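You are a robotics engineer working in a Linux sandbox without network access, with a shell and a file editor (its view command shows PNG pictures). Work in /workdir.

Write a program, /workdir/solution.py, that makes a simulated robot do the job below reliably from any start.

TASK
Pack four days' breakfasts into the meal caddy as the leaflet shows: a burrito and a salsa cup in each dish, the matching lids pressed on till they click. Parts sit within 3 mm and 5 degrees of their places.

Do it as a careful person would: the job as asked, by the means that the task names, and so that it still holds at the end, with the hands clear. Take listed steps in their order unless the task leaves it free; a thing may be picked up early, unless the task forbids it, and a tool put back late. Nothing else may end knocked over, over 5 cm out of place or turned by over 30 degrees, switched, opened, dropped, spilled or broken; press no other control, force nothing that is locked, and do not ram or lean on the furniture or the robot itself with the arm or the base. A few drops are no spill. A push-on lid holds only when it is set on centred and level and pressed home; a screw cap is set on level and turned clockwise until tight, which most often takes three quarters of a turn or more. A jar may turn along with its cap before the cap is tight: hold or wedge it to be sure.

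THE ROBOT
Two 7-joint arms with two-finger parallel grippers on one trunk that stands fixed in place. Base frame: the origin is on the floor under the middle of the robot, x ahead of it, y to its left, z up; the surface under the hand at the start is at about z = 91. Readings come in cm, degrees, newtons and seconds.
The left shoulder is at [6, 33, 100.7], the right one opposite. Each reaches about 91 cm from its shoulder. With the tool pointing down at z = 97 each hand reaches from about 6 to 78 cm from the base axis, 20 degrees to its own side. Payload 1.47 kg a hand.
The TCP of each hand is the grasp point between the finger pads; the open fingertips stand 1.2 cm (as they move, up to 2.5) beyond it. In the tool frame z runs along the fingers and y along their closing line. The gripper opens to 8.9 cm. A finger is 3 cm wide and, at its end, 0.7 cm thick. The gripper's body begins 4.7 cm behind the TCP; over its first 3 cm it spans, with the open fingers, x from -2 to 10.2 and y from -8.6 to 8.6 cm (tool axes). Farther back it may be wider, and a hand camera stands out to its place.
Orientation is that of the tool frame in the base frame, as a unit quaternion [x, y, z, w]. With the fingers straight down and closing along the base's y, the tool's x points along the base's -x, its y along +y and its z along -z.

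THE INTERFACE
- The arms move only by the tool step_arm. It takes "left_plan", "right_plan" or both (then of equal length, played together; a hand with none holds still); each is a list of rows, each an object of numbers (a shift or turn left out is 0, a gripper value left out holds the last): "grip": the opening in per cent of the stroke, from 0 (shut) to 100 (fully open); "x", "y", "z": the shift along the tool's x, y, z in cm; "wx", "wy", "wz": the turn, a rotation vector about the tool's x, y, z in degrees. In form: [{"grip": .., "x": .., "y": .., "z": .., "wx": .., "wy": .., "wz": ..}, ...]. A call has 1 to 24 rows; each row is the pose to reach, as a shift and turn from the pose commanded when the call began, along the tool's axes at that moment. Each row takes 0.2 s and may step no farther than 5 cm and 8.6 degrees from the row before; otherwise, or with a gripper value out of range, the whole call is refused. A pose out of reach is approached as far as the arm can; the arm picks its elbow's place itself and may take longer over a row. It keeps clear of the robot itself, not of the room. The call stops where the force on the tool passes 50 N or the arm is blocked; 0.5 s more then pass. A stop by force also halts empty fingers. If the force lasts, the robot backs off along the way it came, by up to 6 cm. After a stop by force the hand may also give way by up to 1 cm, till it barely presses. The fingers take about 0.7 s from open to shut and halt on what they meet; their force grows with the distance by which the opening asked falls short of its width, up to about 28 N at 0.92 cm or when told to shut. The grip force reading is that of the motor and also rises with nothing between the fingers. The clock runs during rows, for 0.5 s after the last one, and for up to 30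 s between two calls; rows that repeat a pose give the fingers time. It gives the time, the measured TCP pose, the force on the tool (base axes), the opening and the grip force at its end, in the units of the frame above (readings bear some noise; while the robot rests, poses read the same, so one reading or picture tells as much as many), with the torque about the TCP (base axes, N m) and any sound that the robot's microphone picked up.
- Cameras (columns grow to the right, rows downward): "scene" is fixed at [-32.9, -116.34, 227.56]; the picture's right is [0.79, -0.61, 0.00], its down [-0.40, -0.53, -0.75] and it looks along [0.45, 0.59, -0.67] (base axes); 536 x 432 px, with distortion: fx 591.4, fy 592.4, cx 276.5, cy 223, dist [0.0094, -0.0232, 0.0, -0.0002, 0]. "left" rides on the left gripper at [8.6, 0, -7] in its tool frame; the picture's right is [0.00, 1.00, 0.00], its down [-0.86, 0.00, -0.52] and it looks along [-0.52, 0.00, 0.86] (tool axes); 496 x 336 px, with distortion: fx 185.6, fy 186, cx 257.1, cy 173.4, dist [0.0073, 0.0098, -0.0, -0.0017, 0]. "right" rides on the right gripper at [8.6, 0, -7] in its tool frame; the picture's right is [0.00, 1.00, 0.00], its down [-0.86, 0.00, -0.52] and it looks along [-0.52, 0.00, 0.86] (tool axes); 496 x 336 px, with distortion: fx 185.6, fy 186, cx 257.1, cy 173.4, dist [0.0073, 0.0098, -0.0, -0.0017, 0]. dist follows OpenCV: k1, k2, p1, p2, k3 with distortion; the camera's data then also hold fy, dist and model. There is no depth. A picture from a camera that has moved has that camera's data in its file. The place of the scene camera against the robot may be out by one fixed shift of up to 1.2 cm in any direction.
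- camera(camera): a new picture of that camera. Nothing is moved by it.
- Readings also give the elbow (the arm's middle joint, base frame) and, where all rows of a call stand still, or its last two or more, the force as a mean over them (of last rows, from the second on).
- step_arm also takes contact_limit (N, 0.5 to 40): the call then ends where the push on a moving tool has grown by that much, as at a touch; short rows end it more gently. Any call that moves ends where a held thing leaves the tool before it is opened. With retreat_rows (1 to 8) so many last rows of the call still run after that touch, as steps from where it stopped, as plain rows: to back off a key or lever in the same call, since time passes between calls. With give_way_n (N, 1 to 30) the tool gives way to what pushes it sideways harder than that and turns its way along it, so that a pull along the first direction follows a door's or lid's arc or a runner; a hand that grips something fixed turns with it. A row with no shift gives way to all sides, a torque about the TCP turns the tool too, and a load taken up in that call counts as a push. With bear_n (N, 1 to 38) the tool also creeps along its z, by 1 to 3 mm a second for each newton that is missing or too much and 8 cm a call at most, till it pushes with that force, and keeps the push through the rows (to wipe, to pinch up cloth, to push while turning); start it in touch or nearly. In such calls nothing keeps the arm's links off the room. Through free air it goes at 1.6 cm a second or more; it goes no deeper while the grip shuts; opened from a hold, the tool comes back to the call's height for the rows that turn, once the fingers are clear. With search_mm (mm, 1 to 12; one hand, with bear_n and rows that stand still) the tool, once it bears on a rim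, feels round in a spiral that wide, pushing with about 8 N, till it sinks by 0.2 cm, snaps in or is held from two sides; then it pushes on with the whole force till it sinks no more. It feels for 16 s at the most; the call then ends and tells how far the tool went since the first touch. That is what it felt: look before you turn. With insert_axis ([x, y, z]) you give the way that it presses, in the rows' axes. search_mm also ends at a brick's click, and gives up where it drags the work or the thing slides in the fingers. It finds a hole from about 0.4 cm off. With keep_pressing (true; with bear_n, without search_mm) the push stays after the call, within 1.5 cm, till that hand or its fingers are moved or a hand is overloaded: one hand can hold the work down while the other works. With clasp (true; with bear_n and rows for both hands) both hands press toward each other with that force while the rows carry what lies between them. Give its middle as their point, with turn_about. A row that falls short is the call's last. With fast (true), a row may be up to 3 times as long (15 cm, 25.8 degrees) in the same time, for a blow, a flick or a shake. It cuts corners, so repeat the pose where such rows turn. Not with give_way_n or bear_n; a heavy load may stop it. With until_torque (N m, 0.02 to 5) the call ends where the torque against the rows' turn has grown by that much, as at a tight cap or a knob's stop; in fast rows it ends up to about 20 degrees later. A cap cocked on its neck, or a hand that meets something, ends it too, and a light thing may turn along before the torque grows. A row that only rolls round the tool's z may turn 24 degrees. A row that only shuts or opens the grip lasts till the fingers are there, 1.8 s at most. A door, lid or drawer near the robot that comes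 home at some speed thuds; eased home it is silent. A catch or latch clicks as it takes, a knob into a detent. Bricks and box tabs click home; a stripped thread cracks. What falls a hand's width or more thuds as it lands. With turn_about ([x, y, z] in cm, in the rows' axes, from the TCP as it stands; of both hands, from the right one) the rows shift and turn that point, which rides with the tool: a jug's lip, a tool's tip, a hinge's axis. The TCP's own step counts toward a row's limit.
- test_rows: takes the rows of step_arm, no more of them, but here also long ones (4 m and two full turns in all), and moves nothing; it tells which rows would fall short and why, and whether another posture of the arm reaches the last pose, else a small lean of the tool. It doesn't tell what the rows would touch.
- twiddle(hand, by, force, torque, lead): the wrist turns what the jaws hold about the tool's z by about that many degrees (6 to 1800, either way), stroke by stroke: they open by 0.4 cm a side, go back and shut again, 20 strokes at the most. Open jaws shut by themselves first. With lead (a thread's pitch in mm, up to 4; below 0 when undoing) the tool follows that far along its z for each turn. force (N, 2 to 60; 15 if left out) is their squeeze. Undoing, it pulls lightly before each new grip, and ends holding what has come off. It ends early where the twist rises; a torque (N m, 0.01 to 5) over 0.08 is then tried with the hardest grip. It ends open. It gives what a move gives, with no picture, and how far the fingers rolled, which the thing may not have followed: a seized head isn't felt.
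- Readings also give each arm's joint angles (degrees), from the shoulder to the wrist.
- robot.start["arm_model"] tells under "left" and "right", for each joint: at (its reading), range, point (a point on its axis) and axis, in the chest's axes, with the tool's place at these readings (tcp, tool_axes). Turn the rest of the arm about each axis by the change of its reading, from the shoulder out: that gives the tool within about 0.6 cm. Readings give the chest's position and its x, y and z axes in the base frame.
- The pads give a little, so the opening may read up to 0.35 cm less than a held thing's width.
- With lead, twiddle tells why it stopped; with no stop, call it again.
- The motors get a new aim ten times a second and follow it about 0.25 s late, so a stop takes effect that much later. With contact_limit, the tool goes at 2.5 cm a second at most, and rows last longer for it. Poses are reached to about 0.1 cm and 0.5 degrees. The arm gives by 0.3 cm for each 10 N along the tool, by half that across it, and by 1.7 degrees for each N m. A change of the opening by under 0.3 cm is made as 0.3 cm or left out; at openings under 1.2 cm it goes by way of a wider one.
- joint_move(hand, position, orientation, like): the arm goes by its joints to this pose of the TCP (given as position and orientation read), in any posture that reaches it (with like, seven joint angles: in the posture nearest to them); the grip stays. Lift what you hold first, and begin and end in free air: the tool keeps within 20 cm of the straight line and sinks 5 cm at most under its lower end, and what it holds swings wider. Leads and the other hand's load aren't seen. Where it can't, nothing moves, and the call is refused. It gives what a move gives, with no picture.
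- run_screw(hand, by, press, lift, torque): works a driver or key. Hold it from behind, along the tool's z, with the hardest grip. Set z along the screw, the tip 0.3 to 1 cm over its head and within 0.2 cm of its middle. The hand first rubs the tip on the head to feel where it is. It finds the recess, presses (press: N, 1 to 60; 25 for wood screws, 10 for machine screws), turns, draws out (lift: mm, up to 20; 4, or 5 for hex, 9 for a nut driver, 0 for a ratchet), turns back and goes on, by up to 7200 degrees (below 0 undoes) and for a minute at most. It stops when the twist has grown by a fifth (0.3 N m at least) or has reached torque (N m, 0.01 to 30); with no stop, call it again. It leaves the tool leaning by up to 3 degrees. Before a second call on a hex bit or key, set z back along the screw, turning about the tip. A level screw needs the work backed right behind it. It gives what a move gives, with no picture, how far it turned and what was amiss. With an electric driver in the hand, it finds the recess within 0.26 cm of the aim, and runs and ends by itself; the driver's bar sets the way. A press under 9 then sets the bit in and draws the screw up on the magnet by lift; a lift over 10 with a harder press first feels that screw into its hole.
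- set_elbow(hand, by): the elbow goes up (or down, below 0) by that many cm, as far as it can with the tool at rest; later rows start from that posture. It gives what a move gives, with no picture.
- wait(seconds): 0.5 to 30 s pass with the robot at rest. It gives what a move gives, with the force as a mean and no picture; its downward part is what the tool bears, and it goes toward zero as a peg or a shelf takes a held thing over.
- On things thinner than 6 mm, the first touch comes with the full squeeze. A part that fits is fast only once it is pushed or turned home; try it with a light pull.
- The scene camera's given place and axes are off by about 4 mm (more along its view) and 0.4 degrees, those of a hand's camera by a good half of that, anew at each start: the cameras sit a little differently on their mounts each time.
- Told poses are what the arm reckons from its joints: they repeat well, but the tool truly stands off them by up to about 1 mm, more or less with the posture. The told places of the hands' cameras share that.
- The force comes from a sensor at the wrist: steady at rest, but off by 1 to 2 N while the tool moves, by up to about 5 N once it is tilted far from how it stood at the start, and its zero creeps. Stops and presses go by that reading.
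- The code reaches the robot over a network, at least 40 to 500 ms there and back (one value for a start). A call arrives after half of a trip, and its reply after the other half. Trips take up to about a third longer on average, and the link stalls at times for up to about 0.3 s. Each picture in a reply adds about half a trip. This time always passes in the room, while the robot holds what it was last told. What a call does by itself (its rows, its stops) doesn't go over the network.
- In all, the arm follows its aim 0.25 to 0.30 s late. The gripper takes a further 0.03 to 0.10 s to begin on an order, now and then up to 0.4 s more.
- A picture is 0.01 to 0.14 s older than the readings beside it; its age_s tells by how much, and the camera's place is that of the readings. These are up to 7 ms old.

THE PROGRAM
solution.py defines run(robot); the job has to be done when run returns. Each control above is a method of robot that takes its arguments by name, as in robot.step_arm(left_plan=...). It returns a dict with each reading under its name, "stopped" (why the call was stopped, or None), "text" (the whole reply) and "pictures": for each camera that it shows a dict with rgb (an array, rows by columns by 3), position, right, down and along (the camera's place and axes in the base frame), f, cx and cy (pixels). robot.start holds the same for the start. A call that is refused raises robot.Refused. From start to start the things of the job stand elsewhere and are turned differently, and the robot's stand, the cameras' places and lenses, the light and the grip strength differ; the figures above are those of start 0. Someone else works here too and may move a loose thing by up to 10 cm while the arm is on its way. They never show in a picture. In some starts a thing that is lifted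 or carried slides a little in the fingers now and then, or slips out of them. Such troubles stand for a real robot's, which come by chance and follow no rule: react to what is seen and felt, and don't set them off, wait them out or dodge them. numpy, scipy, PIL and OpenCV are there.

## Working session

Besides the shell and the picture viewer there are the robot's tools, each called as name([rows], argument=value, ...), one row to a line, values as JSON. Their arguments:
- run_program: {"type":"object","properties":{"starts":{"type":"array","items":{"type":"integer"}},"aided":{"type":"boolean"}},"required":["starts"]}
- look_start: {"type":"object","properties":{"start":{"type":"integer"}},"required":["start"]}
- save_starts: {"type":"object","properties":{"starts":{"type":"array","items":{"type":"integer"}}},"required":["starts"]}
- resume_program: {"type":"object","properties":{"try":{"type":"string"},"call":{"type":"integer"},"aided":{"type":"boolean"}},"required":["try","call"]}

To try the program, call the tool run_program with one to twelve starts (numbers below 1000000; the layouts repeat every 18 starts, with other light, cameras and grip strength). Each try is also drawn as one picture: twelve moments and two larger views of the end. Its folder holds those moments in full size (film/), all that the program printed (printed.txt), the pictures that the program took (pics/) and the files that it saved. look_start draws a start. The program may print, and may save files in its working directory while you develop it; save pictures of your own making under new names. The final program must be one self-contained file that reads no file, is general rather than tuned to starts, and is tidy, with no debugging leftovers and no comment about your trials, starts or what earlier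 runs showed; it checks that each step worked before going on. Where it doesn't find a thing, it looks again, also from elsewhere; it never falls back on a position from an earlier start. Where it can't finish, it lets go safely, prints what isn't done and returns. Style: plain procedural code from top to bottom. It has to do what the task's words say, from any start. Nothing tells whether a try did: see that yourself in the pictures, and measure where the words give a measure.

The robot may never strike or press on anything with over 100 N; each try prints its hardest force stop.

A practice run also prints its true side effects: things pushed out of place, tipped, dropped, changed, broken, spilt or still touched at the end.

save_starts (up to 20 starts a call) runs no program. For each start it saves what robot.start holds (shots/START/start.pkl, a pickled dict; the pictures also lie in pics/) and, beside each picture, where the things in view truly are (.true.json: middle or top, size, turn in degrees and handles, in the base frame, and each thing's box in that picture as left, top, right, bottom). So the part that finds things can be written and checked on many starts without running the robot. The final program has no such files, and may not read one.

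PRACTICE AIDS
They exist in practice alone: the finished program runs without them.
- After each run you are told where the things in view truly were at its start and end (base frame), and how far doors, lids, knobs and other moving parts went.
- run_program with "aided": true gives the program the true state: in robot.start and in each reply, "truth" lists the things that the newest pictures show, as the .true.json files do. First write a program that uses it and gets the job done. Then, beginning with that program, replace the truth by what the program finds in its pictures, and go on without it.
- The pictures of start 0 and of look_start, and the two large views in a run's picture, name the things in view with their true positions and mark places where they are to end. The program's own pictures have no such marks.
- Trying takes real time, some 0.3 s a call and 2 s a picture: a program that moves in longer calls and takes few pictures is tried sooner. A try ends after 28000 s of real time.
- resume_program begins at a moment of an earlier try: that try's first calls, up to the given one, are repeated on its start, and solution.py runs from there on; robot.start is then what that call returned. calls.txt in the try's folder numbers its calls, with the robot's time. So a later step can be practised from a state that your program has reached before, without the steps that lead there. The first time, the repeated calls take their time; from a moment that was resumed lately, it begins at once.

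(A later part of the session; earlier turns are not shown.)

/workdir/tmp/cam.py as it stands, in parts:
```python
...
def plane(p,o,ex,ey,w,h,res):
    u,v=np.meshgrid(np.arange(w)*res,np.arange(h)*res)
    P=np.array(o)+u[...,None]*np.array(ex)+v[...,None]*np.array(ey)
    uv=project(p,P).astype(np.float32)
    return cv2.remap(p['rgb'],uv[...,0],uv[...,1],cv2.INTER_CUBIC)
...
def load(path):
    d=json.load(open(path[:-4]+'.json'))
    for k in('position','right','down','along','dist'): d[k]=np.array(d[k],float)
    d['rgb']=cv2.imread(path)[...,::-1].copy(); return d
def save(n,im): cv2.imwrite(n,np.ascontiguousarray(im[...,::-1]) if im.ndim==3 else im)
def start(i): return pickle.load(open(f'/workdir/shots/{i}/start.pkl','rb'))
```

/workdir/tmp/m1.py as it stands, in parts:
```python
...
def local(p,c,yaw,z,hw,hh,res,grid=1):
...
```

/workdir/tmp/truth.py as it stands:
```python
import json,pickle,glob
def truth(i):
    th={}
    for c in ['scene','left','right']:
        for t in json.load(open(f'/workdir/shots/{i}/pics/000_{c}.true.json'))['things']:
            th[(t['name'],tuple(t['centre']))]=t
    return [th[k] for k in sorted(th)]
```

```bash
cd /workdir && cat > tmp/geo.py <<'E'
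"""offline: joint fit of geometry + mounts + poses"""
import sys; sys.path.insert(0,'/workdir/tmp')
import numpy as np, cv2, pickle
from scipy.spatial.transform import Rotation as Rot
from scipy.ndimage import map_coordinates, gaussian_filter1d, uniform_filter1d
from scipy.optimize import least_squares
from truth import truth
from cam import save
np.set_printoptions(suppress=True,precision=3,linewidth=200)
G=dict(dw=2.7,dl=9.2,dr=.9,dbw=2.7,dbl=9.2,lw=3.0,ll=9.5,lr=1.2,lh=.6,tw=2.15,tl=1.6,tz=3.4,pitch=8.8,cw=2.85,ch=.85,cy=-10.2,cz=.4,disc=1.8,cupz=3.5,foot=1.55,neck=2.0,bl=5.6,bw=2.1,bh=1.8,be=1.3,bk=.55,fw=1.5,ft=.65,fz=0.,fc=.15)
def ring(w,l,r,z):
    a=np.radians(np.arange(0,91,22.5)); q=np.c_[w-r+r*np.cos(a),l-r+r*np.sin(a)]
    q=np.vstack([q*s for s in((1,1),(1,-1),(-1,1),(-1,-1))]); return np.c_[q,np.full(len(q),z)]
def tip(g): return np.sqrt(5.5**2-(g/2-.9)**2)-2.96
COL=['red','yellow','green','blue']
def parts(kind,col,g,gap=0):
    g=type('o',(),g)
    if kind=='dish': return [(np.vstack([ring(g.dw,g.dl,g.dr,2.2),ring(g.dbw,g.dbl,g.dr,0)]),col)]
    if kind=='lid': return [(np.vstack([ring(g.lw,g.ll,g.lr,g.lh),ring(g.lw,g.ll,g.lr,0)]),col),(ring(g.tw,g.tl,.01,g.tz),col)]
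    if kind=='caddy': return [(ring(g.cw,g.ch,.01,g.cz)+[(i-1.5)*g.pitch,g.cy,0],c) for i,c in enumerate(COL)]
    if kind=='cup': return [(ring(g.disc,g.disc,g.disc,g.cupz),col),(np.vstack([ring(g.foot,g.foot,g.foot,0),ring(g.neck,g.neck,g.neck,3.)]),col)]
    if kind=='burrito':
        a=np.radians(np.arange(0,360,15)); v=[]
        for t in np.radians([0,30,60,90]):
            k=g.bk+(1-g.bk)*np.cos(t); y=g.bl-g.be+g.be*np.sin(t)
            for s in (1,-1): v.append(np.c_[k*g.bw*np.cos(a),np.full(len(a),s*y),1.8+k*g.bh*np.sin(a)])
        return [(np.vstack(v),'cream')]
    if kind=='hand':
        z=tip(gap)+g.fz
        return [(np.array([[x*a,s*(gap/2+t),z-b] for x in(1,-1) for t in(0,g.ft) for a,b in((g.fw-g.fc,0),(g.fw,g.fc),(g.fw,3.5))]),'black') for s in(1,-1)]
def boxes(kind,gap=0):
    if kind=='dish': return [((0,0,1.1),(2.7,9.2,1.1))]
    if kind=='lid': return [((0,0,1.7),(3,9.5,1.7))]
    if kind=='cup': return [((0,0,1.75),(2.1,2.1,1.75))]
    if kind=='burrito': return [((0,0,1.8),(2,5.5,1.7))]
    if kind=='caddy': return [((0,-8.5,.9),(16.3,.45,.5))]+[((s*18.6,1.3,3),(.5,5.5,1.5)) for s in(1,-1)]
    z=tip(gap); return [((0,s*(gap/2+.6),z-2),(1.6,.7,2.1)) for s in(1,-1)]+[((0,s*(gap/2+1.5),z-6),(1.6,3.3,2.6)) for s in(1,-1)]+[((0,0,-8),(3.5,9,3.4))]
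def T_(p,R):
    T=np.eye(4); T[:3,:3]=R; T[:3,3]=p; return T
def tw(x): return T_(x[:3],Rot.from_rotvec(x[3:6]).as_matrix())
def ap(T,P): return P@T[:3,:3].T+T[:3,3]
def pix(v,X):
    x=X[:,0]/X[:,2]; y=X[:,1]/X[:,2]; k1,k2,p1,p2,k3=v['dist']; r2=x*x+y*y; s=1+k1*r2+k2*r2*r2
    return np.c_[v['f']*(x*s+2*p1*x*y+p2*(r2+2*x*x))+v['cx'],v['fy']*(y*s+p1*(r2+2*y*y)+2*p2*x*y)+v['cy']]
def balance(rgb):
    f=rgb.astype(np.float32); mx=f.max(2); mn=f.min(2); m=(mx-mn<.25*mx)&(mn>90)&(mx<250)
    k=np.median(f[m]/f[m].mean(1,keepdims=True),0); return f/k
def member(c,col):
    r,g,b=c[...,0],c[...,1],c[...,2]; m=c.max(-1)+12
    ramp=lambda x,a,b_:np.clip((x-a)/(b_-a),0,1)
    if col=='red': return ramp((r-np.maximum(g,b)-np.maximum(g-b,0))/m,.1,.3)
    if col=='yellow': return ramp((np.minimum(r,g)-b-2*np.maximum(g-r,0))/m,.15,.35)
    if col=='green': return ramp((g-np.maximum(r,b))/m,.04,.2)
    if col=='blue': return ramp((b-np.maximum(r,g))/m,.08,.28)
    if col=='cream': return ramp(c.min(-1)/m,.3,.5)*ramp((r-b)/m,.04,.1)
    if col=='black': return ramp(m,110,75)*ramp(c.max(-1)-c.min(-1),35,20)
def hidden(eye,X,T,c,h):
    Ti=np.linalg.inv(T); e=ap(Ti,eye[None])-c; d=ap(Ti,X)-c-e; d[np.abs(d)<1e-9]=1e-9
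    a=(-np.array(h)-e)/d; b=(np.array(h)-e)/d; lo=np.minimum(a,b).max(1); hi=np.maximum(a,b).min(1)
    return (lo<hi)&(lo<1)&(hi>0)
MODE=sys.argv[2] if len(sys.argv)>2 else 'rgb'
def edges(v,C,T,V,col,occ,R):
    X=ap(np.linalg.inv(C)@T,V)
    if X[:,2].min()<1: return None
    n=X[:,:2]/X[:,2:]; h=cv2.convexHull(n.astype(np.float32),returnPoints=False)[:,0]; h2=np.roll(h,-1)
    L=np.linalg.norm(n[h2]-n[h],axis=1)*v['f']; cum=np.r_[0,np.cumsum(L)]; s=np.arange(1,cum[-1],3.); k=np.searchsorted(cum,s,'right')-1
    t=(s-cum[k])/L[k]; i,j=h[k],h2[k]; t=t*X[i,2]/(t*X[i,2]+(1-t)*X[j,2])
    Xs=X[i]+t[:,None]*(X[j]-X[i]); u=pix(v,Xs); d=pix(v,Xs+1e-3*(X[j]-X[i]))-u; d/=np.linalg.norm(d,axis=1,keepdims=True)+1e-12; nr=np.c_[d[:,1],-d[:,0]]
    ok=(u>6).all(1)&(u<[490,330]).all(1)
    W=ap(C,Xs)
    for To,c,hh in occ: ok&=~hidden(C[:3,3],W,To,c,hh)
    i,j,t,u,d,nr=[a[ok] for a in(i,j,t,u,d,nr)]
    if not len(u): return None
    o=np.arange(-R-3,R+3.01,.5)
    q=(u[:,None]+o[None,:,None]*nr[:,None])
    c=sum(cv2.remap(v['img'],(q+a*d[:,None]).astype(np.float32),None,cv2.INTER_LINEAR,borderMode=cv2.BORDER_REPLICATE) for a in(-1,0,1))/3
    m=uniform_filter1d(member(c,col),3,axis=1); resp=(np.roll(m,3,1)-np.roll(m,-4,1))[:,6:-6]
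    b=np.argmax(resp*(1-.3*(o[6:-6]/R)**2),1); ar=np.arange(len(u)); good=resp[ar,b]>.45; b+=6
    if MODE=='chroma' and col not in('black',): c=c-c.mean(-1,keepdims=True)
    dirn=c[ar,b-4]-c[ar,b+4]; gr=-gaussian_filter1d((c*dirn[:,None]).sum(-1),1,axis=1,order=1)
    w=b[:,None]+np.arange(-3,4); b=b+np.argmax(gr[ar[:,None],w],1)-3
    g0,g1,g2=gr[ar,b-1],gr[ar,b],gr[ar,b+1]; off=o[b]+.5*np.clip(.5*(g0-g2)/np.minimum(g0-2*g1+g2,-1e-6),-1,1)
    return dict(i=i[good],j=j[good],t=t[good],q=(u+off[:,None]*nr)[good],n=nr[good],u=u,off=off[good])
if __name__=='__main__':
    run=sys.argv[1]; log=pickle.load(open(f'/workdir/runs/{run}/log.pkl','rb')); st=int(run.split('start')[1])
    views=[]; Ms={'left':[],'right':[]}
    for tag,h,p,r in log:
        v=dict(p,hand=h,img=balance(p['rgb']),gap=r[h+'_finger_gap'],C=T_(p['position'],Rot.from_matrix(np.c_[p['right'],p['down'],p['along']]).as_matrix()))
        Ms[h].append(np.linalg.inv(T_(r[h+'_position'],Rot.from_quat(r[h+'_orientation']).as_matrix()))@v['C']); views.append(v)
    M={h:T_(np.mean([m[:3,3] for m in Ms[h]],0),Rot.from_matrix([m[:3,:3] for m in Ms[h]]).mean().as_matrix()) for h in Ms}
    for h in M: print(h,M[h][:3,3],Rot.from_matrix(M[h][:3,:3]).as_euler('zyx',degrees=True),np.std([m[:3,3] for m in Ms[h]],0))
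    things=[]
    for t in truth(st):
        kind=t['name'].split()[-1]; things.append(dict(kind=kind,col=t['name'].split()[0],z=t['foot_top_z'][0],x=np.array([*t['centre'][:2],np.radians(t['yaw']-(90 if kind=='burrito' else 0))])))
        things[-1]['x0']=things[-1]['x'].copy()
    mount={h:np.zeros(6) for h in M}; keys=list(G); bias=np.zeros(3)
    pose=lambda th,x:T_([x[0],x[1],th['z']],Rot.from_rotvec([0,0,x[2]]).as_matrix())
    for it,R in enumerate((9,6,4,3,2,2)):
        obs=[]
        for v in views:
            C=v['C']@tw(mount[v['hand']]); tool=v['C']@np.linalg.inv(M[v['hand']]); v['tool']=tool
            for k,th in enumerate(things):
                if np.linalg.norm(th['x'][:2]-C[:2,3])>28: continue
                occ=[(pose(o,o['x']),c,h) for o in things if o is not th or o['kind']=='caddy' for c,h in boxes(o['kind'])]+[(tool,c,h) for c,h in boxes('hand',v['gap'])]
                for pi,(V,col) in enumerate(parts(th['kind'],th['col'],G)):
                    oc=occ+([(pose(th,th['x']),(0,0,3.2),(2.1,2.1,.3))] if th['kind']=='cup' and pi==1 else [])
                    e=edges(v,C,pose(th,th['x']),V,col,oc,R)
                    if e and len(e['q']): obs.append((v,k,pi,e))
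            z=tip(v['gap'])
            for pi,(V,col) in enumerate(parts('hand',None,G,v['gap'])):
                e=edges(v,C,tool,V,col,[(tool,(0,0,z-4),(2,9,1.2))],R)
                if e and len(e['q']): obs.append((v,-1,pi,e))
        def unpack(x):
            return dict(zip(keys,x[:len(keys)])),{h:x[len(keys)+6*a:len(keys)+6*a+6] for a,h in enumerate(M)},x[len(keys)+12:-3].reshape(-1,3),x[-3:]
        def res(x,split=False):
            g,mo,xs,bi=unpack(x); out=[]; cache={}; Ts=[pose(th,xx) for th,xx in zip(things,xs)]; mt={h:tw(mo[h]) for h in mo}
            for v,k,pi,e in obs:
                kind=things[k]['kind'] if k>=0 else 'hand'; key=(kind,v['gap'] if k<0 else 0)
                if key not in cache: cache[key]=parts(kind,None,g,v['gap'])
                V=cache[key][pi][0]; P=V[e['i']]+e['t'][:,None]*(V[e['j']]-V[e['i']])
                u=pix(v,ap(np.linalg.inv(v['C']@mt[v['hand']])@(Ts[k] if k>=0 else v['tool']),P))
                out.append((((e['q']-u)*e['n']).sum(1)-(bi[0] if kind in('dish','lid','caddy','cup') else 0))*(.5 if kind=='burrito' else 1))
            if split: return out
            r=np.concatenate(out); sc=max(.5,R/4); r=np.sign(r)*sc*np.sqrt(np.log1p((r/sc)**2))
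            return np.r_[r,(x[:len(keys)]-x0[:len(keys)])*(300 if it<2 else 3)]
        x0=np.r_[[G[k] for k in keys],mount['left'],mount['right'],np.concatenate([t['x'] for t in things]),bias]
        x=least_squares(res,x0,max_nfev=6,x_scale='jac').x
        G,mount,xs,bias=unpack(x)
        for th,xx in zip(things,xs): th['x']=xx
    print({k:round(float(v),3) for k,v in G.items()},'bias',bias[0])
    for h in mount: print(h,mount[h][:3],np.degrees(mount[h][3:]))
    print(' | '.join('%s %s'%(th['kind'],np.round((th['x']-th['x0'])*[1,1,57.3],2)) for th in things))
    rs=res(x,True); by={}
    for (v,k,pi,e),r in zip(obs,rs): by.setdefault((things[k]['kind'] if k>=0 else 'hand',pi),[]).append(r)
    print({k:(sum(map(len,r)),round(float(1.48*np.median(np.abs(np.concatenate(r)))),2)) for k,r in by.items()})
    pickle.dump((views,M,mount,things,G),open(f'/workdir/tmp/geo_{st}.pkl','wb'))
    ims=[]
    for v in views:
        im=cv2.resize(v['rgb'],None,fx=2,fy=2,interpolation=cv2.INTER_CUBIC)
        for (vv,k,pi,e),r in zip(obs,rs):
            if vv is v:
                for q in e['u']: cv2.circle(im,tuple(np.int32(q*2+1)),0,(255,255,255),-1)
                for q,rr in zip(e['q'],r): cv2.circle(im,tuple(np.int32(q*2+1)),1,(0,255,255) if abs(rr)<.7 else (255,0,255),-1)
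        ims.append(im[::-1,::-1])
    pickle.dump(ims,open('/workdir/tmp/ims.pkl','wb'))
E
time python3 tmp/geo.py 005_start13 chroma; time python3 tmp/geo.py 005_start13 rgb
```

```text
left [ 8.539  0.014 -7.019] [ 90.031 -31.171   0.011] [0.035 0.037 0.023]
right [ 8.571 -0.012 -6.968] [ 89.979 -31.154  -0.004] [0.057 0.066 0.019]
{'dw': 2.672, 'dl': 9.161, 'dr': 0.713, 'dbw': 2.409, 'dbl': 9.006, 'lw': 2.932, 'll': 9.454, 'lr': 1.043, 'lh': 0.955, 'tw': 2.105, 'tl': 1.598, 'tz': 3.408, 'pitch': 8.608, 'cw': 2.799, 'ch': 0.85, 'cy': -10.202, 'cz': 1.202, 'disc': 1.783, 'cupz': 3.391, 'foot': 1.497, 'neck': 2.098, 'bl': 5.469, 'bw': 2.135, 'bh': 1.843, 'be': 1.54, 'bk': 0.446, 'fw': 1.553, 'ft': 0.698, 'fz': -0.185, 'fc': 0.117} bias 0.0021091546445082708
left [ 0.101  0.322 -0.49 ] [-0.053  0.178  0.024]
right [0.147 0.029 0.099] [ 0.192  0.17  -0.202]
dish [ 0.04  0.05 -0.19] | burrito [-0.07 -0.03  0.17] | burrito [-0.01  0.03  0.05] | burrito [ 0.02 -0.03  0.1 ] | burrito [ 0.09 -0.02  0.57] | dish [ 0.    0.04 -0.08] | lid [-0.08  0.08  0.48] | cup [-0.01  0.07 -0.9 ] | cup [ 0.07  0.1  17.23] | caddy [ 0.16  0.05 -0.18] | dish [0.06 0.   0.07] | lid [-0.01  0.08 -0.45] | cup [-0.06  0.03 21.29] | cup [-0.07  0.04 -4.88] | dish [ 0.06  0.03 -0.28] | lid [-0.04  0.17 -0.24]
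{('burrito', 0): (1760, 0.29), ('caddy', 0): (123, 0.29), ('caddy', 1): (230, 0.26), ('caddy', 2): (224, 0.38), ('caddy', 3): (203, 0.49), ('cup', 0): (336, 0.42), ('hand', 0): (814, 0.2), ('hand', 1): (826, 0.14), ('cup', 1): (168, 0.52), ('lid', 0): (1643, 0.58), ('lid', 1): (945, 0.29), ('dish', 0): (3179, 0.43)}
left [ 8.539  0.014 -7.019] [ 90.031 -31.171   0.011] [0.035 0.037 0.023]
right [ 8.571 -0.012 -6.968] [ 89.979 -31.154  -0.004] [0.057 0.066 0.019]
{'dw': 2.648, 'dl': 9.123, 'dr': 0.645, 'dbw': 2.503, 'dbl': 9.112, 'lw': 3.006, 'll': 9.501, 'lr': 1.145, 'lh': 0.978, 'tw': 2.137, 'tl': 1.64, 'tz': 3.423, 'pitch': 8.61, 'cw': 2.836, 'ch': 0.897, 'cy': -10.203, 'cz': 1.234, 'disc': 1.866, 'cupz': 3.488, 'foot': 1.557, 'neck': 2.011, 'bl': 5.445, 'bw': 2.142, 'bh': 1.906, 'be': 1.542, 'bk': 0.452, 'fw': 1.563, 'ft': 0.7, 'fz': -0.223, 'fc': 0.111} bias -0.36013413111309
left [ 0.084  0.335 -0.527] [-0.027  0.236  0.001]
right [0.152 0.033 0.058] [ 0.164  0.153 -0.195]
dish [ 0.09  0.15 -0.2 ] | burrito [-0.06 -0.03  0.05] | burrito [-0.01  0.02  0.07] | burrito [ 0.02 -0.07  0.52] | burrito [ 0.07 -0.05  0.87] | dish [ 0.02  0.06 -0.03] | lid [-0.09  0.09  0.42] | cup [-0.02  0.06 -8.24] | cup [ 0.02  0.09 -0.17] | caddy [ 0.18  0.03 -0.21] | dish [0.07 0.08 0.41] | lid [-0.02  0.07 -0.45] | cup [-0.07  0.03 -2.85] | cup [-0.09  0.04  3.19] | dish [ 0.14  0.06 -0.63] | lid [-0.05  0.14 -0.48]
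{('burrito', 0): (1760, 0.3), ('caddy', 0): (128, 0.26), ('caddy', 1): (230, 0.35), ('caddy', 2): (225, 0.39), ('caddy', 3): (204, 0.47), ('cup', 0): (341, 0.36), ('hand', 0): (815, 0.17), ('hand', 1): (810, 0.13), ('lid', 0): (1641, 0.41), ('lid', 1): (953, 0.38), ('cup', 1): (162, 0.49), ('dish', 0): (3186, 0.64)}
real	1m2.845s
user	1m8.192s
sys	0m0.778s

real	1m2.495s
user	1m8.733s
sys	0m0.532s
```

```bash
cd /workdir && python3 -c "
import sys; sys.path.insert(0,'tmp')
from cam import *
ims=pickle.load(open('tmp/ims.pkl','rb'))
s=[ims[i] for i in (12,14,24,25)]
save('tmp/a.png',np.vstack([np.hstack(s[:2]),np.hstack(s[2:])]))
"
```

```text
(no output)
```

View /workdir/tmp/a.png

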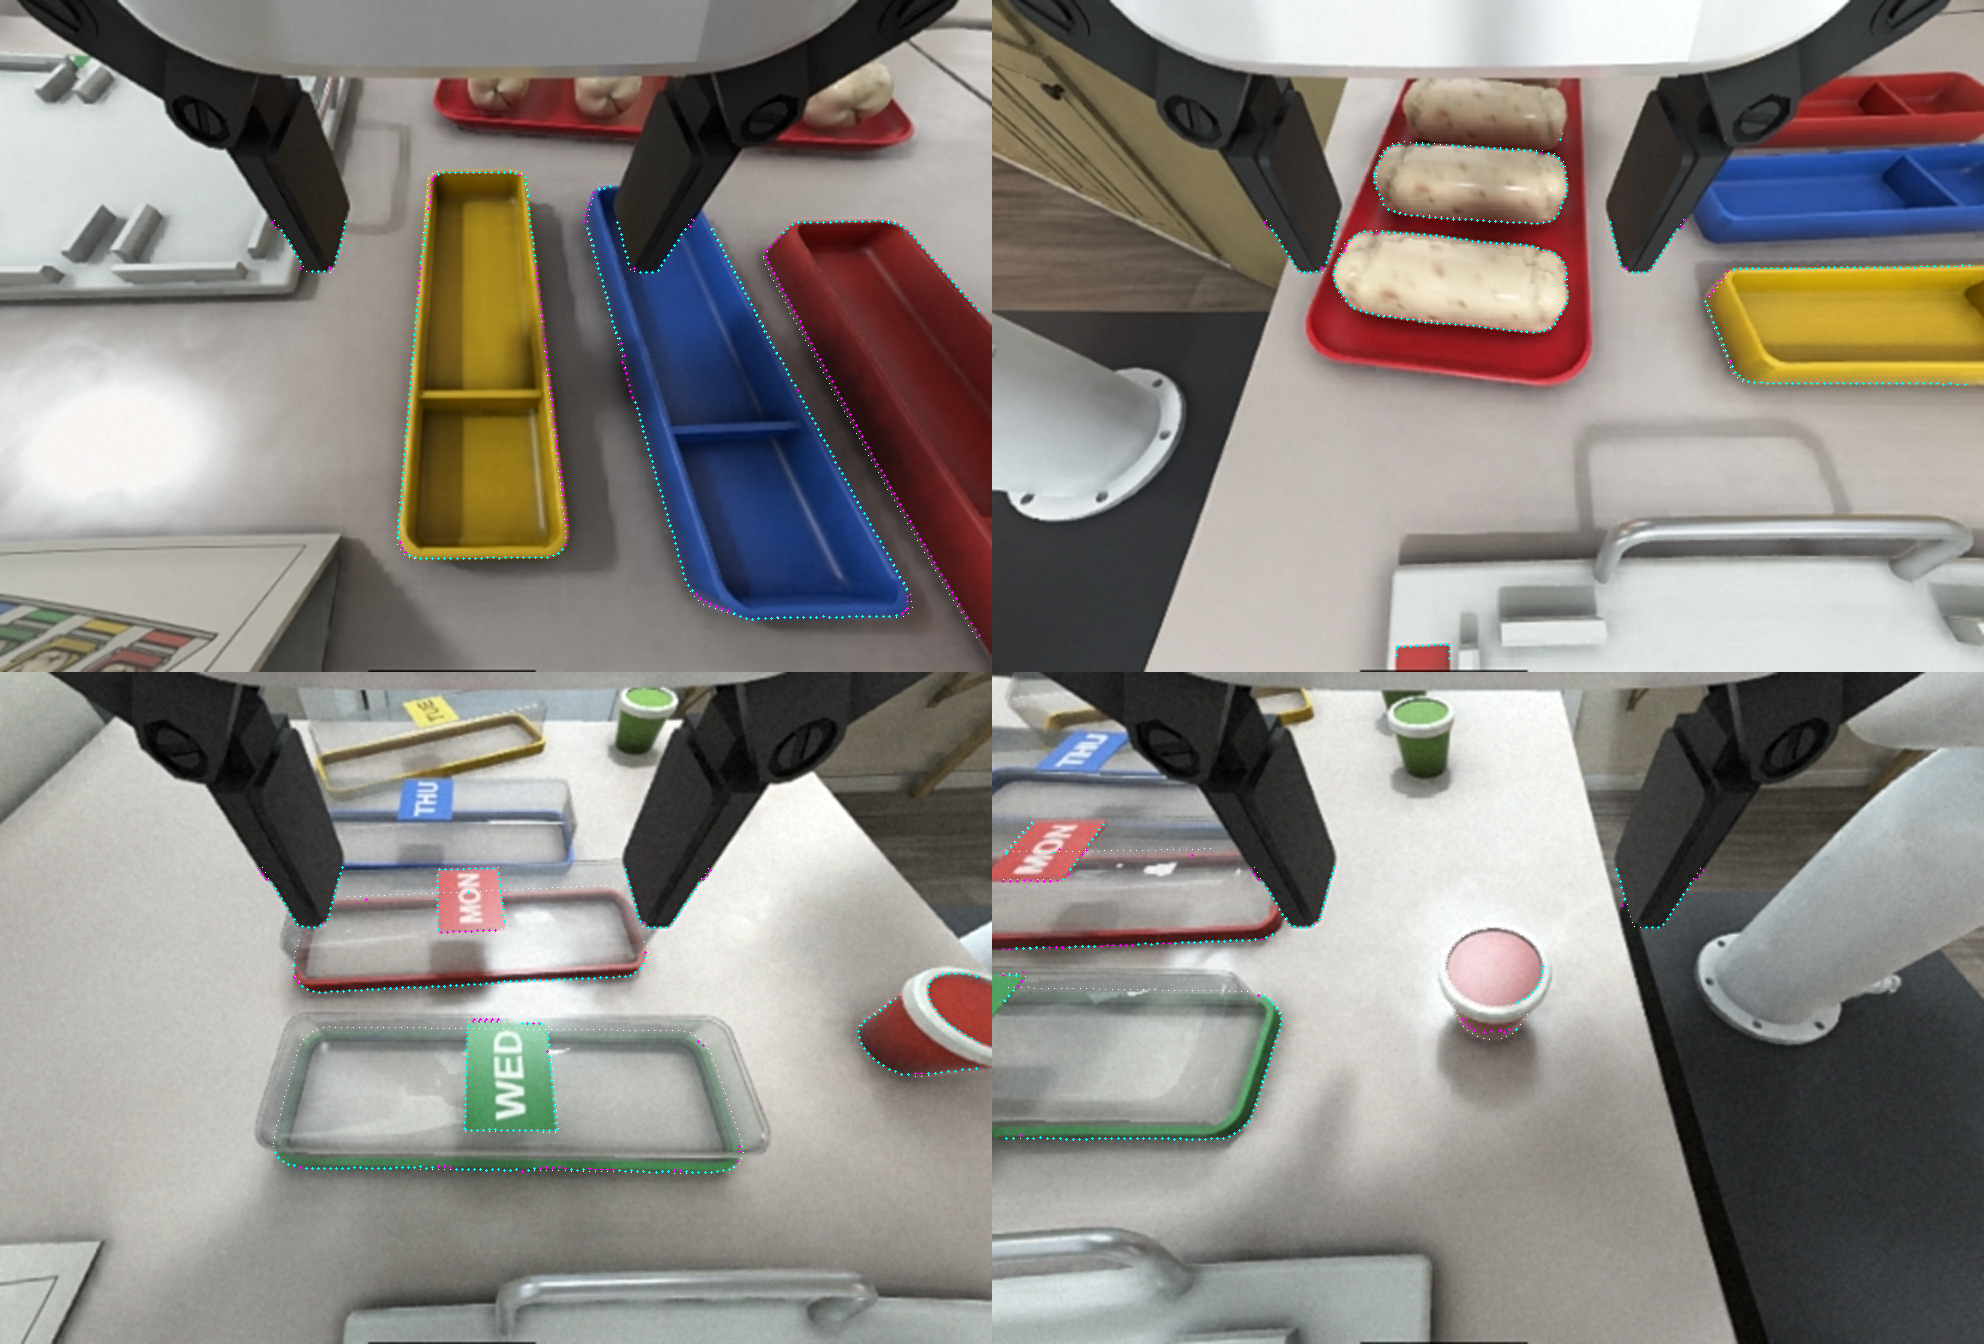

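```bash
cd /workdir && cat > tmp/m2.py <<'E'
import sys; sys.path.insert(0,'tmp'); sys.argv=sys.argv[:1]
from cam import *
from m1 import local
from geo import tw
views,M,mount,things,G=pickle.load(open('tmp/geo_13.pkl','rb'))
def cal(v):
    C=v['C']@tw(mount[v['hand']]); return dict(v,position=C[:3,3],right=C[:3,0],down=C[:3,1],along=C[:3,2])
V=[cal(v) for v in views]
th={(t['col'],t['kind']):t['x'] for t in things}
def L(i,key,off,z,hw,hh,res):
    x=th[key]; a=x[2]; c=x[:2]+np.array([[np.cos(a),-np.sin(a)],[np.sin(a),np.cos(a)]])@off
    return local(V[i],c,np.degrees(a),z,hw,hh,res)
if __name__=='__main__':
    C=('meal','caddy'); D=('yellow','dish'); Li=('green','lid')
    r1=[L(6,C,(-12.9+4.3,-6),92.2,7,6,.025),L(6,C,(-12.9+4.3,-6),93.1,7,6,.025),L(8,C,(8.6,6),92.2,7,6,.025)]
    r2=[L(8,C,(8.6,6),93.1,7,6,.025),L(11,D,(0,5),93.2,3.5,6,.025),L(11,D,(0,-5),93.2,3.5,6,.025),L(22,Li,(0,5),94.4,3.5,6,.025),L(22,Li,(0,5),91.5,3.5,6,.025)]
    save('tmp/a.png',np.vstack([np.hstack(r1),np.hstack(r2)]))
    # leaflet plane sweep
    best=[]
    for x0 in np.arange(68,72,.2):
        for lean in range(16,36,1):
            a=np.radians(lean); up=np.array([np.sin(a),0,np.cos(a)])
            ims=[plane(V[i],np.array([x0,8,91])+up*17,[0,-1,0],-up,90,80,.2).mean(2) for i in (-1,-2,1)]
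            ims=[i-cv2.GaussianBlur(i,(0,0),3) for i in ims]; ims=[np.tanh(i/10) for i in ims]
            best.append(((ims[0]*ims[1]+ims[0]*ims[2]+ims[1]*ims[2]).mean(),x0,lean))
    print(sorted(best)[-3:]); _,x0,lean=max(best); a=np.radians(lean); up=np.array([np.sin(a),0,np.cos(a)])
    im=plane(V[-1],np.array([x0,7,91])+up*16,[0,-1,0],-up,1000,850,.02)
    im2=plane(start(13)['pictures']['scene'],np.array([x0,35,91])+up*40,[0,-1,0],-up,1000,850,.05)
    save('tmp/b.png',np.hstack([im,im2]))
E
python3 tmp/m2.py
```

```text
[(np.float64(1.4502869969585992), np.float64(68.60000000000001), 26), (np.float64(1.4561538713371298), np.float64(68.2), 27), (np.float64(1.4607178348959566), np.float64(68.0), 27)]
```

View /workdir/tmp/a.png

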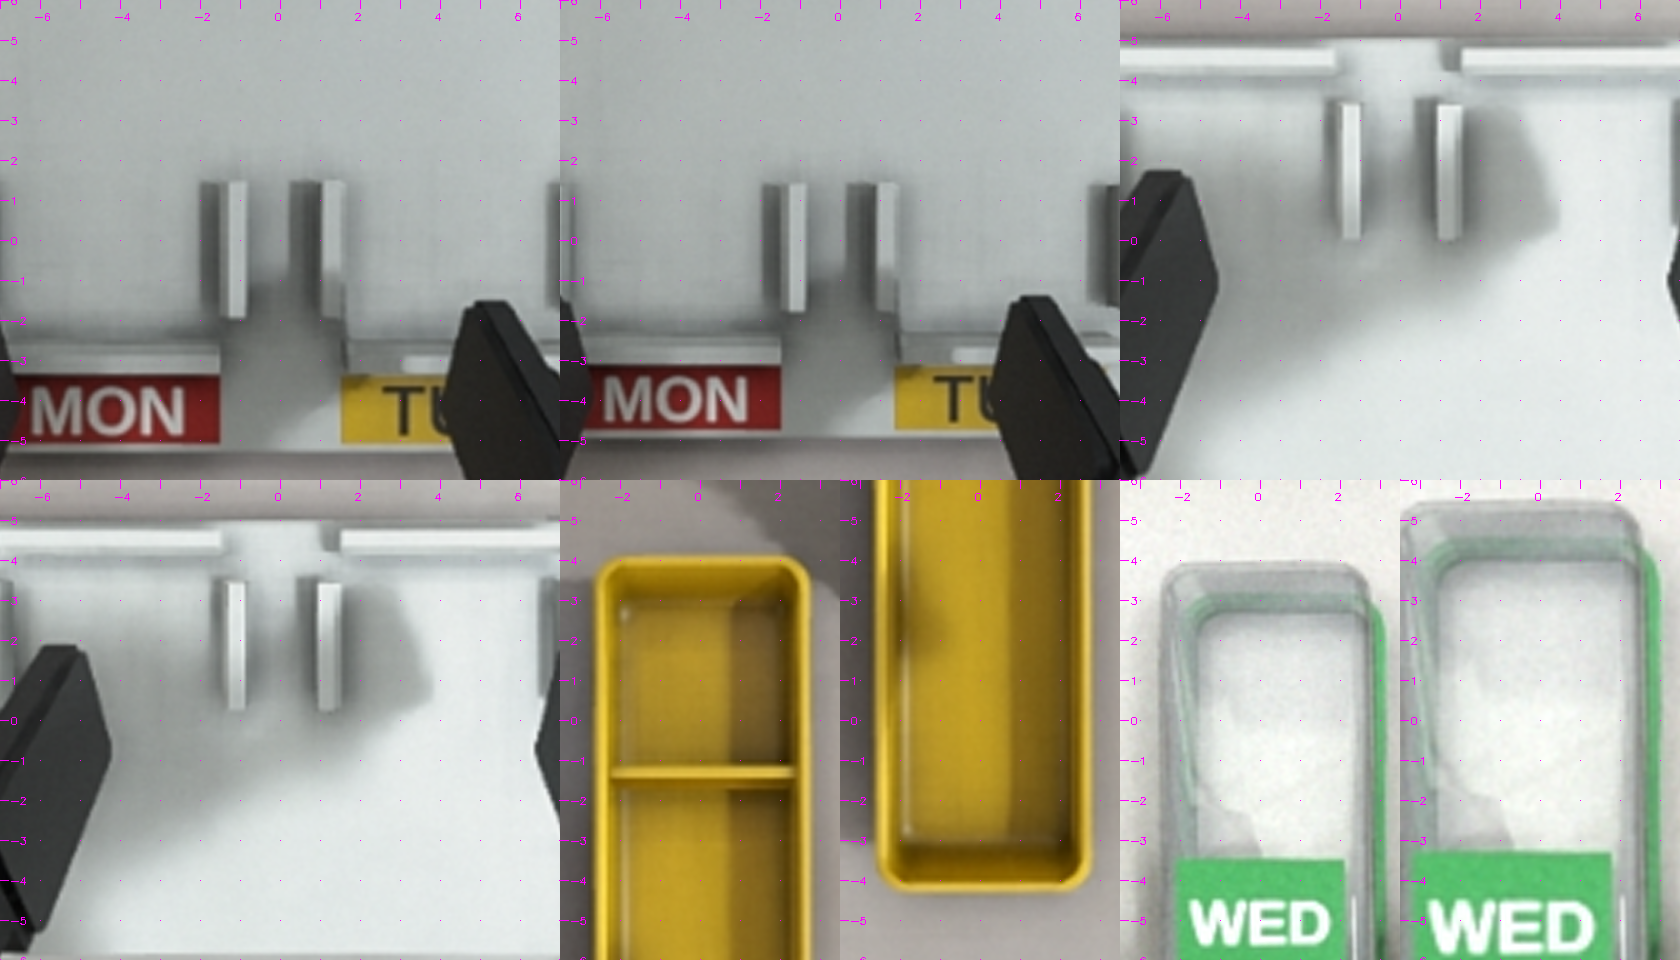

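View /workdir/tmp/b.png

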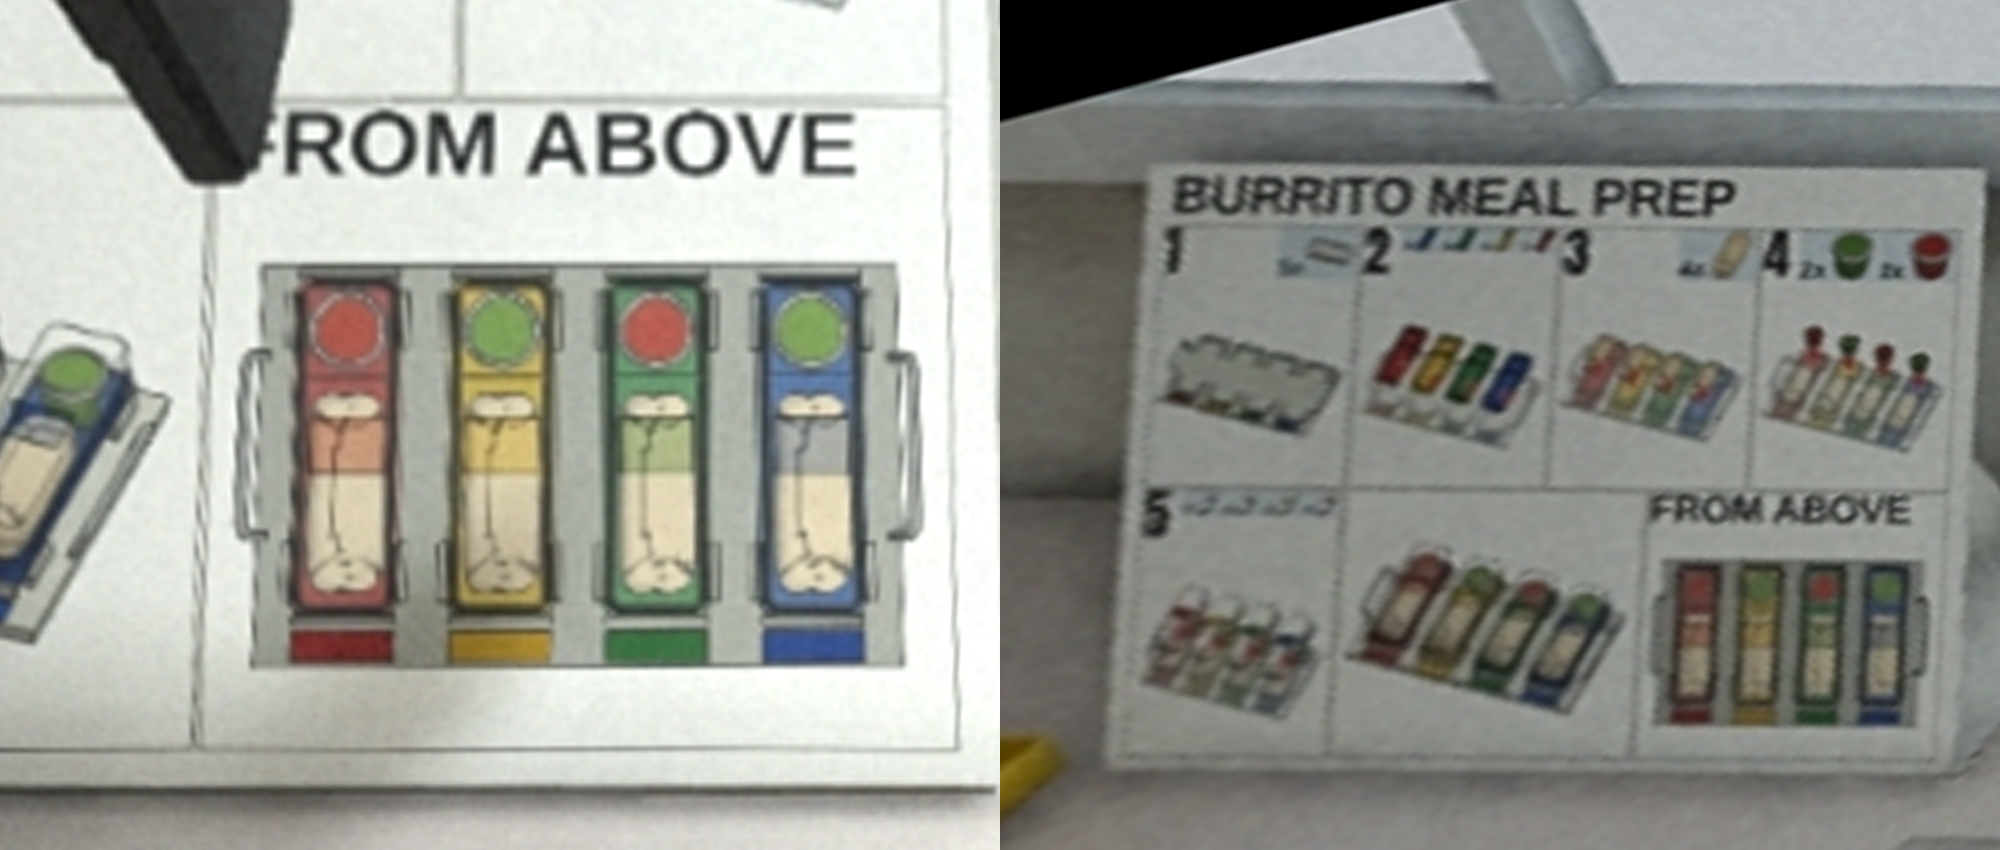

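```bash
cd /workdir
cat > tmp/lib1.py <<'E'
import numpy as np, time, pickle
from scipy.spatial.transform import Rotation as Rot
np.set_printoptions(suppress=True,precision=2,linewidth=200)
S={}; CMD={}; LOG=[]
DOWN=np.diag([-1.,1.,-1.])
def P(*a): print(*a,file=S['out'],flush=True)
def ori(yaw=0,pitch=0):
    return Rot.from_euler('z',yaw,degrees=True).as_matrix()@Rot.from_euler('y',-pitch,degrees=True).as_matrix()@DOWN
def pose(h):
    r=S['r']; return np.array(r[h+'_position']),Rot.from_quat(r[h+'_orientation']).as_matrix()
def init(robot):
    S['robot']=robot; S['r']=robot.start; S['out']=open('out.txt','w')
    for h in('left','right'): CMD[h]=pose(h)
def rep(h,tag):
    r=S['r']; q,Q=pose(h); p,R=CMD[h]
    extra={k:v for k,v in r.items() if not k.startswith(('left_','right_','chest','text','time','stopped','truth','pictures')) and 'joints allow' not in k}
    P(tag,q,'err',q-p,Rot.from_matrix(Q@R.T).as_rotvec(degrees=True),'F',r[h+'_wrist_force'],r[h+'_torque'],'gap',r[h+'_finger_gap'],r[h+'_grip_force'],r['stopped'] or '','t',r['time_s'],extra or '')
def go(h,p=None,R=None,gap=None,step=4.5,hold=0,quiet=False,tag='go',**kw):
    if R is None: R=CMD[h][1]
    if p is None: p=CMD[h][0]
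    p=np.array(p,float)
    while True:
        p0,R0=CMD[h]; w=Rot.from_matrix(R0.T@R).as_rotvec(degrees=True); d=R0.T@(p-p0)
        n=int(max(1,np.ceil(np.linalg.norm(d)/step),np.ceil(np.linalg.norm(w)/8)))
        rows=[dict(zip(('x','y','z','wx','wy','wz'),map(float,np.r_[d,w]*min(i/n,1)))) for i in range(1,min(n+hold,24)+1)]
        if gap is not None:
            for row in rows: row['grip']=float(min(100,gap/8.89*100))
        S['r']=r=S['robot'].step_arm(**{h+'_plan':rows},**kw)
        k=min(24/n,1); CMD[h]=(p0+R0@d*k,R0@Rot.from_rotvec(w*k,degrees=True).as_matrix())
        if n<=24 or r['stopped']: break
    if not quiet or r['stopped']: rep(h,tag+('' if gap is None else ' g%.2f'%gap))
    if r['stopped'] or 'bear_n' in kw: CMD[h]=(np.r_[CMD[h][0][:2],pose(h)[0][2]],CMD[h][1])
    return r
def shot(h,tag,names=()):
    r=S['robot'].camera(camera=h); LOG.append((tag,h,r['pictures'][h],{k:v for k,v in S['r'].items() if k not in('pictures','truth')}))
    tr=r['truth']; tr=tr['things'] if isinstance(tr,dict) else tr
    for t in tr:
        if any(n in t['name'] for n in names) and np.hypot(*(np.array(t['centre'][:2])-pose(h)[0][:2]))<7.5: P('   truth',t['name'],t['centre'],t['yaw'],t['tilt'],t['foot_top_z'],t['size'])
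def done(): pickle.dump(LOG,open('log.pkl','wb'))
E
cat tmp/lib1.py - > solution.py <<'E'
def run(robot):
    init(robot)
    a=np.radians(-88.18); ex=np.array([np.cos(a),np.sin(a),0]); ey=np.array([-np.sin(a),np.cos(a),0]); Z=np.array([0,0,1.])
    slot=np.array([47.0,6.55,92.2])-4.3*ex+.8*ey
    h='left'
    go('right',[38,-35,112],ori(-90),quiet=True)
    go(h,[50,30,110],ori(90),quiet=True)
    go(h,[59.55,33.93,100],ori(180.7),gap=6.2); shot(h,'pre dish')
    go(h,[59.55,33.93,94.1],contact_limit=4)
    for g in (5.6,5.25,4.9): go(h,gap=g)
    go(h,[59.55,33.93,100]); shot(h,'held dish',['dish'])
    go(h,slot+Z*7.8,ori(181.82)); go(h,slot+Z*5); shot(h,'over slot',['dish'])
    go(h,slot+Z*2.8,step=.3,contact_limit=3); go(h,gap=6.2); go(h,slot+Z*9); shot(h,'dish placed',['dish'])
    b=np.array([36.95,35.78,91.4])
    go(h,b+Z*9,ori(172.2),gap=5.4); shot(h,'pre burrito'); go(h,b+Z*3.9,contact_limit=4)
    for g in (4.7,4.38,4.05): go(h,gap=g,hold=2)
    go(h,b+Z*10,hold=3); shot(h,'held burrito',['chilled'])
    t=slot-2.7*ey
    go(h,t+Z*9.2,ori(181.82)); go(h,t+Z*7); shot(h,'burrito over',['chilled'])
    go(h,t+Z*4.3,step=.3,contact_limit=2); shot(h,'burrito low',['chilled']); go(h,gap=5.2); go(h,t+Z*10); shot(h,'burrito placed',['chilled','dish'])
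    go(h,[40,45,112],ori(180),quiet=True)
    h='right'; c=np.array([38.5,-41.35,91])
    go(h,c+Z*10,ori(-180),gap=5.8); shot(h,'pre cup'); go(h,c+Z*4.85,contact_limit=4)
    for g in (4.9,4.58,4.25): go(h,gap=g,hold=2)
    go(h,c+Z*11,hold=3); shot(h,'held cup',['cup'])
    t=slot+6.4*ey
    go(h,t+Z*9.8,ori(-178.2)); go(h,t+Z*8); shot(h,'cup over',['cup'])
    go(h,t+Z*4.8,step=.3,contact_limit=2); go(h,gap=5.4); go(h,t+Z*10); go(h,slot+Z*10); shot(h,'cup placed',['cup','dish'])
    l=np.array([57.97,-47.3,91])
    go(h,l+Z*11,ori(-156.2),gap=7); shot(h,'pre lid'); go(h,l+Z*3.6,contact_limit=4)
    for g in (6.2,5.85,5.5,5.15): go(h,gap=g,hold=2)
    go(h,l+Z*10,hold=3); shot(h,'held lid',['lid'])
    go(h,slot+Z*8.8,ori(-178.18)); go(h,slot+Z*8); shot(h,'lid over',['lid'])
    go(h,slot+Z*6.2,contact_limit=3); shot(h,'lid low',['lid'])
    go(h,slot+Z*4.6,step=.1,contact_limit=2); shot(h,'lid touch',['lid','dish'])
    for n in (4,8,12,16,22):
        go(h,hold=6,bear_n=n,tag='bear%d'%n)
    shot(h,'lid pressed',['lid','dish'])
    go(h,gap=6.8); go(h,slot+Z*12); shot(h,'lid placed',['lid','dish','cup','chilled'])
    done()
E
```

```text
(no output)
```

run_program(starts=[13], aided=true)

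```text
start 13: the program ran to its end; ended at 103 s after 75 calls; force stops 0; side effects: none; picture: runs/006_start13/film.png
truly, at the start (base frame, cm): meal caddy middle [46.9, 6.5, 93.2], turned -88.0 degrees; red burrito dish middle [63.6, 51.8, 92.1], turned -90.0 degrees; yellow burrito dish middle [59.5, 33.9, 92.1], turned -89.0 degrees; green burrito dish middle [62.1, 65.3, 92.1], turned 52.0 degrees; blue burrito dish middle [60.8, 43.0, 92.1], turned -87.0 degrees; chilled burrito middle [39.7, 57.5, 93.2], turned -5.0 degrees; chilled burrito middle [38.8, 50.3, 93.2], turned -9.0 degrees; chilled burrito middle [37.9, 43.0, 93.2], turned -6.0 degrees; chilled burrito middle [37.0, 35.8, 93.2], turned -8.0 degrees; red salsa cup middle [34.2, -20.9, 92.7], turned -140.0 degrees; green salsa cup middle [38.5, -41.4, 92.7], turned -52.0 degrees; red salsa cup middle [30.6, 7.6, 92.7], turned -108.0 degrees; green salsa cup middle [40.6, -49.4, 92.7], turned -59.0 degrees; red dome lid middle [54.7, -27.4, 92.7], turned -86.0 degrees; yellow dome lid middle [58.0, -47.4, 92.7], turned -66.0 degrees; green dome lid middle [53.2, -18.3, 92.7], turned -91.0 degrees
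truly, at the end (base frame, cm): meal caddy middle [46.9, 6.5, 93.2], turned -88.0 degrees; yellow burrito dish middle [47.8, 10.9, 93.3], turned -88.0 degrees; blue burrito dish middle [60.8, 43.0, 92.1], turned -87.0 degrees; chilled burrito middle [39.7, 57.5, 93.2], turned -5.0 degrees; chilled burrito middle [38.8, 50.3, 93.2], turned -9.0 degrees; chilled burrito middle [37.9, 43.0, 93.2], turned -6.0 degrees; chilled burrito middle [45.0, 10.9, 94.4], turned 1.0 degrees; red salsa cup middle [34.2, -20.9, 92.7], turned -140.0 degrees; green salsa cup middle [54.2, 11.1, 94.3], turned -51.0 degrees; red salsa cup middle [30.6, 7.6, 92.7], turned -108.0 degrees; green salsa cup middle [40.6, -49.4, 92.7], turned -59.0 degrees; red dome lid middle [54.7, -27.4, 92.7], turned -86.0 degrees; yellow dome lid middle [47.8, 10.9, 95.5], turned -88.0 degrees; green dome lid middle [53.2, -18.3, 92.7], turned -91.0 degrees; blue dome lid middle [57.5, -35.9, 92.7], turned -90.0 degrees; red serving tray middle [38.4, 46.6, 91.6], turned -97.0 degrees
```

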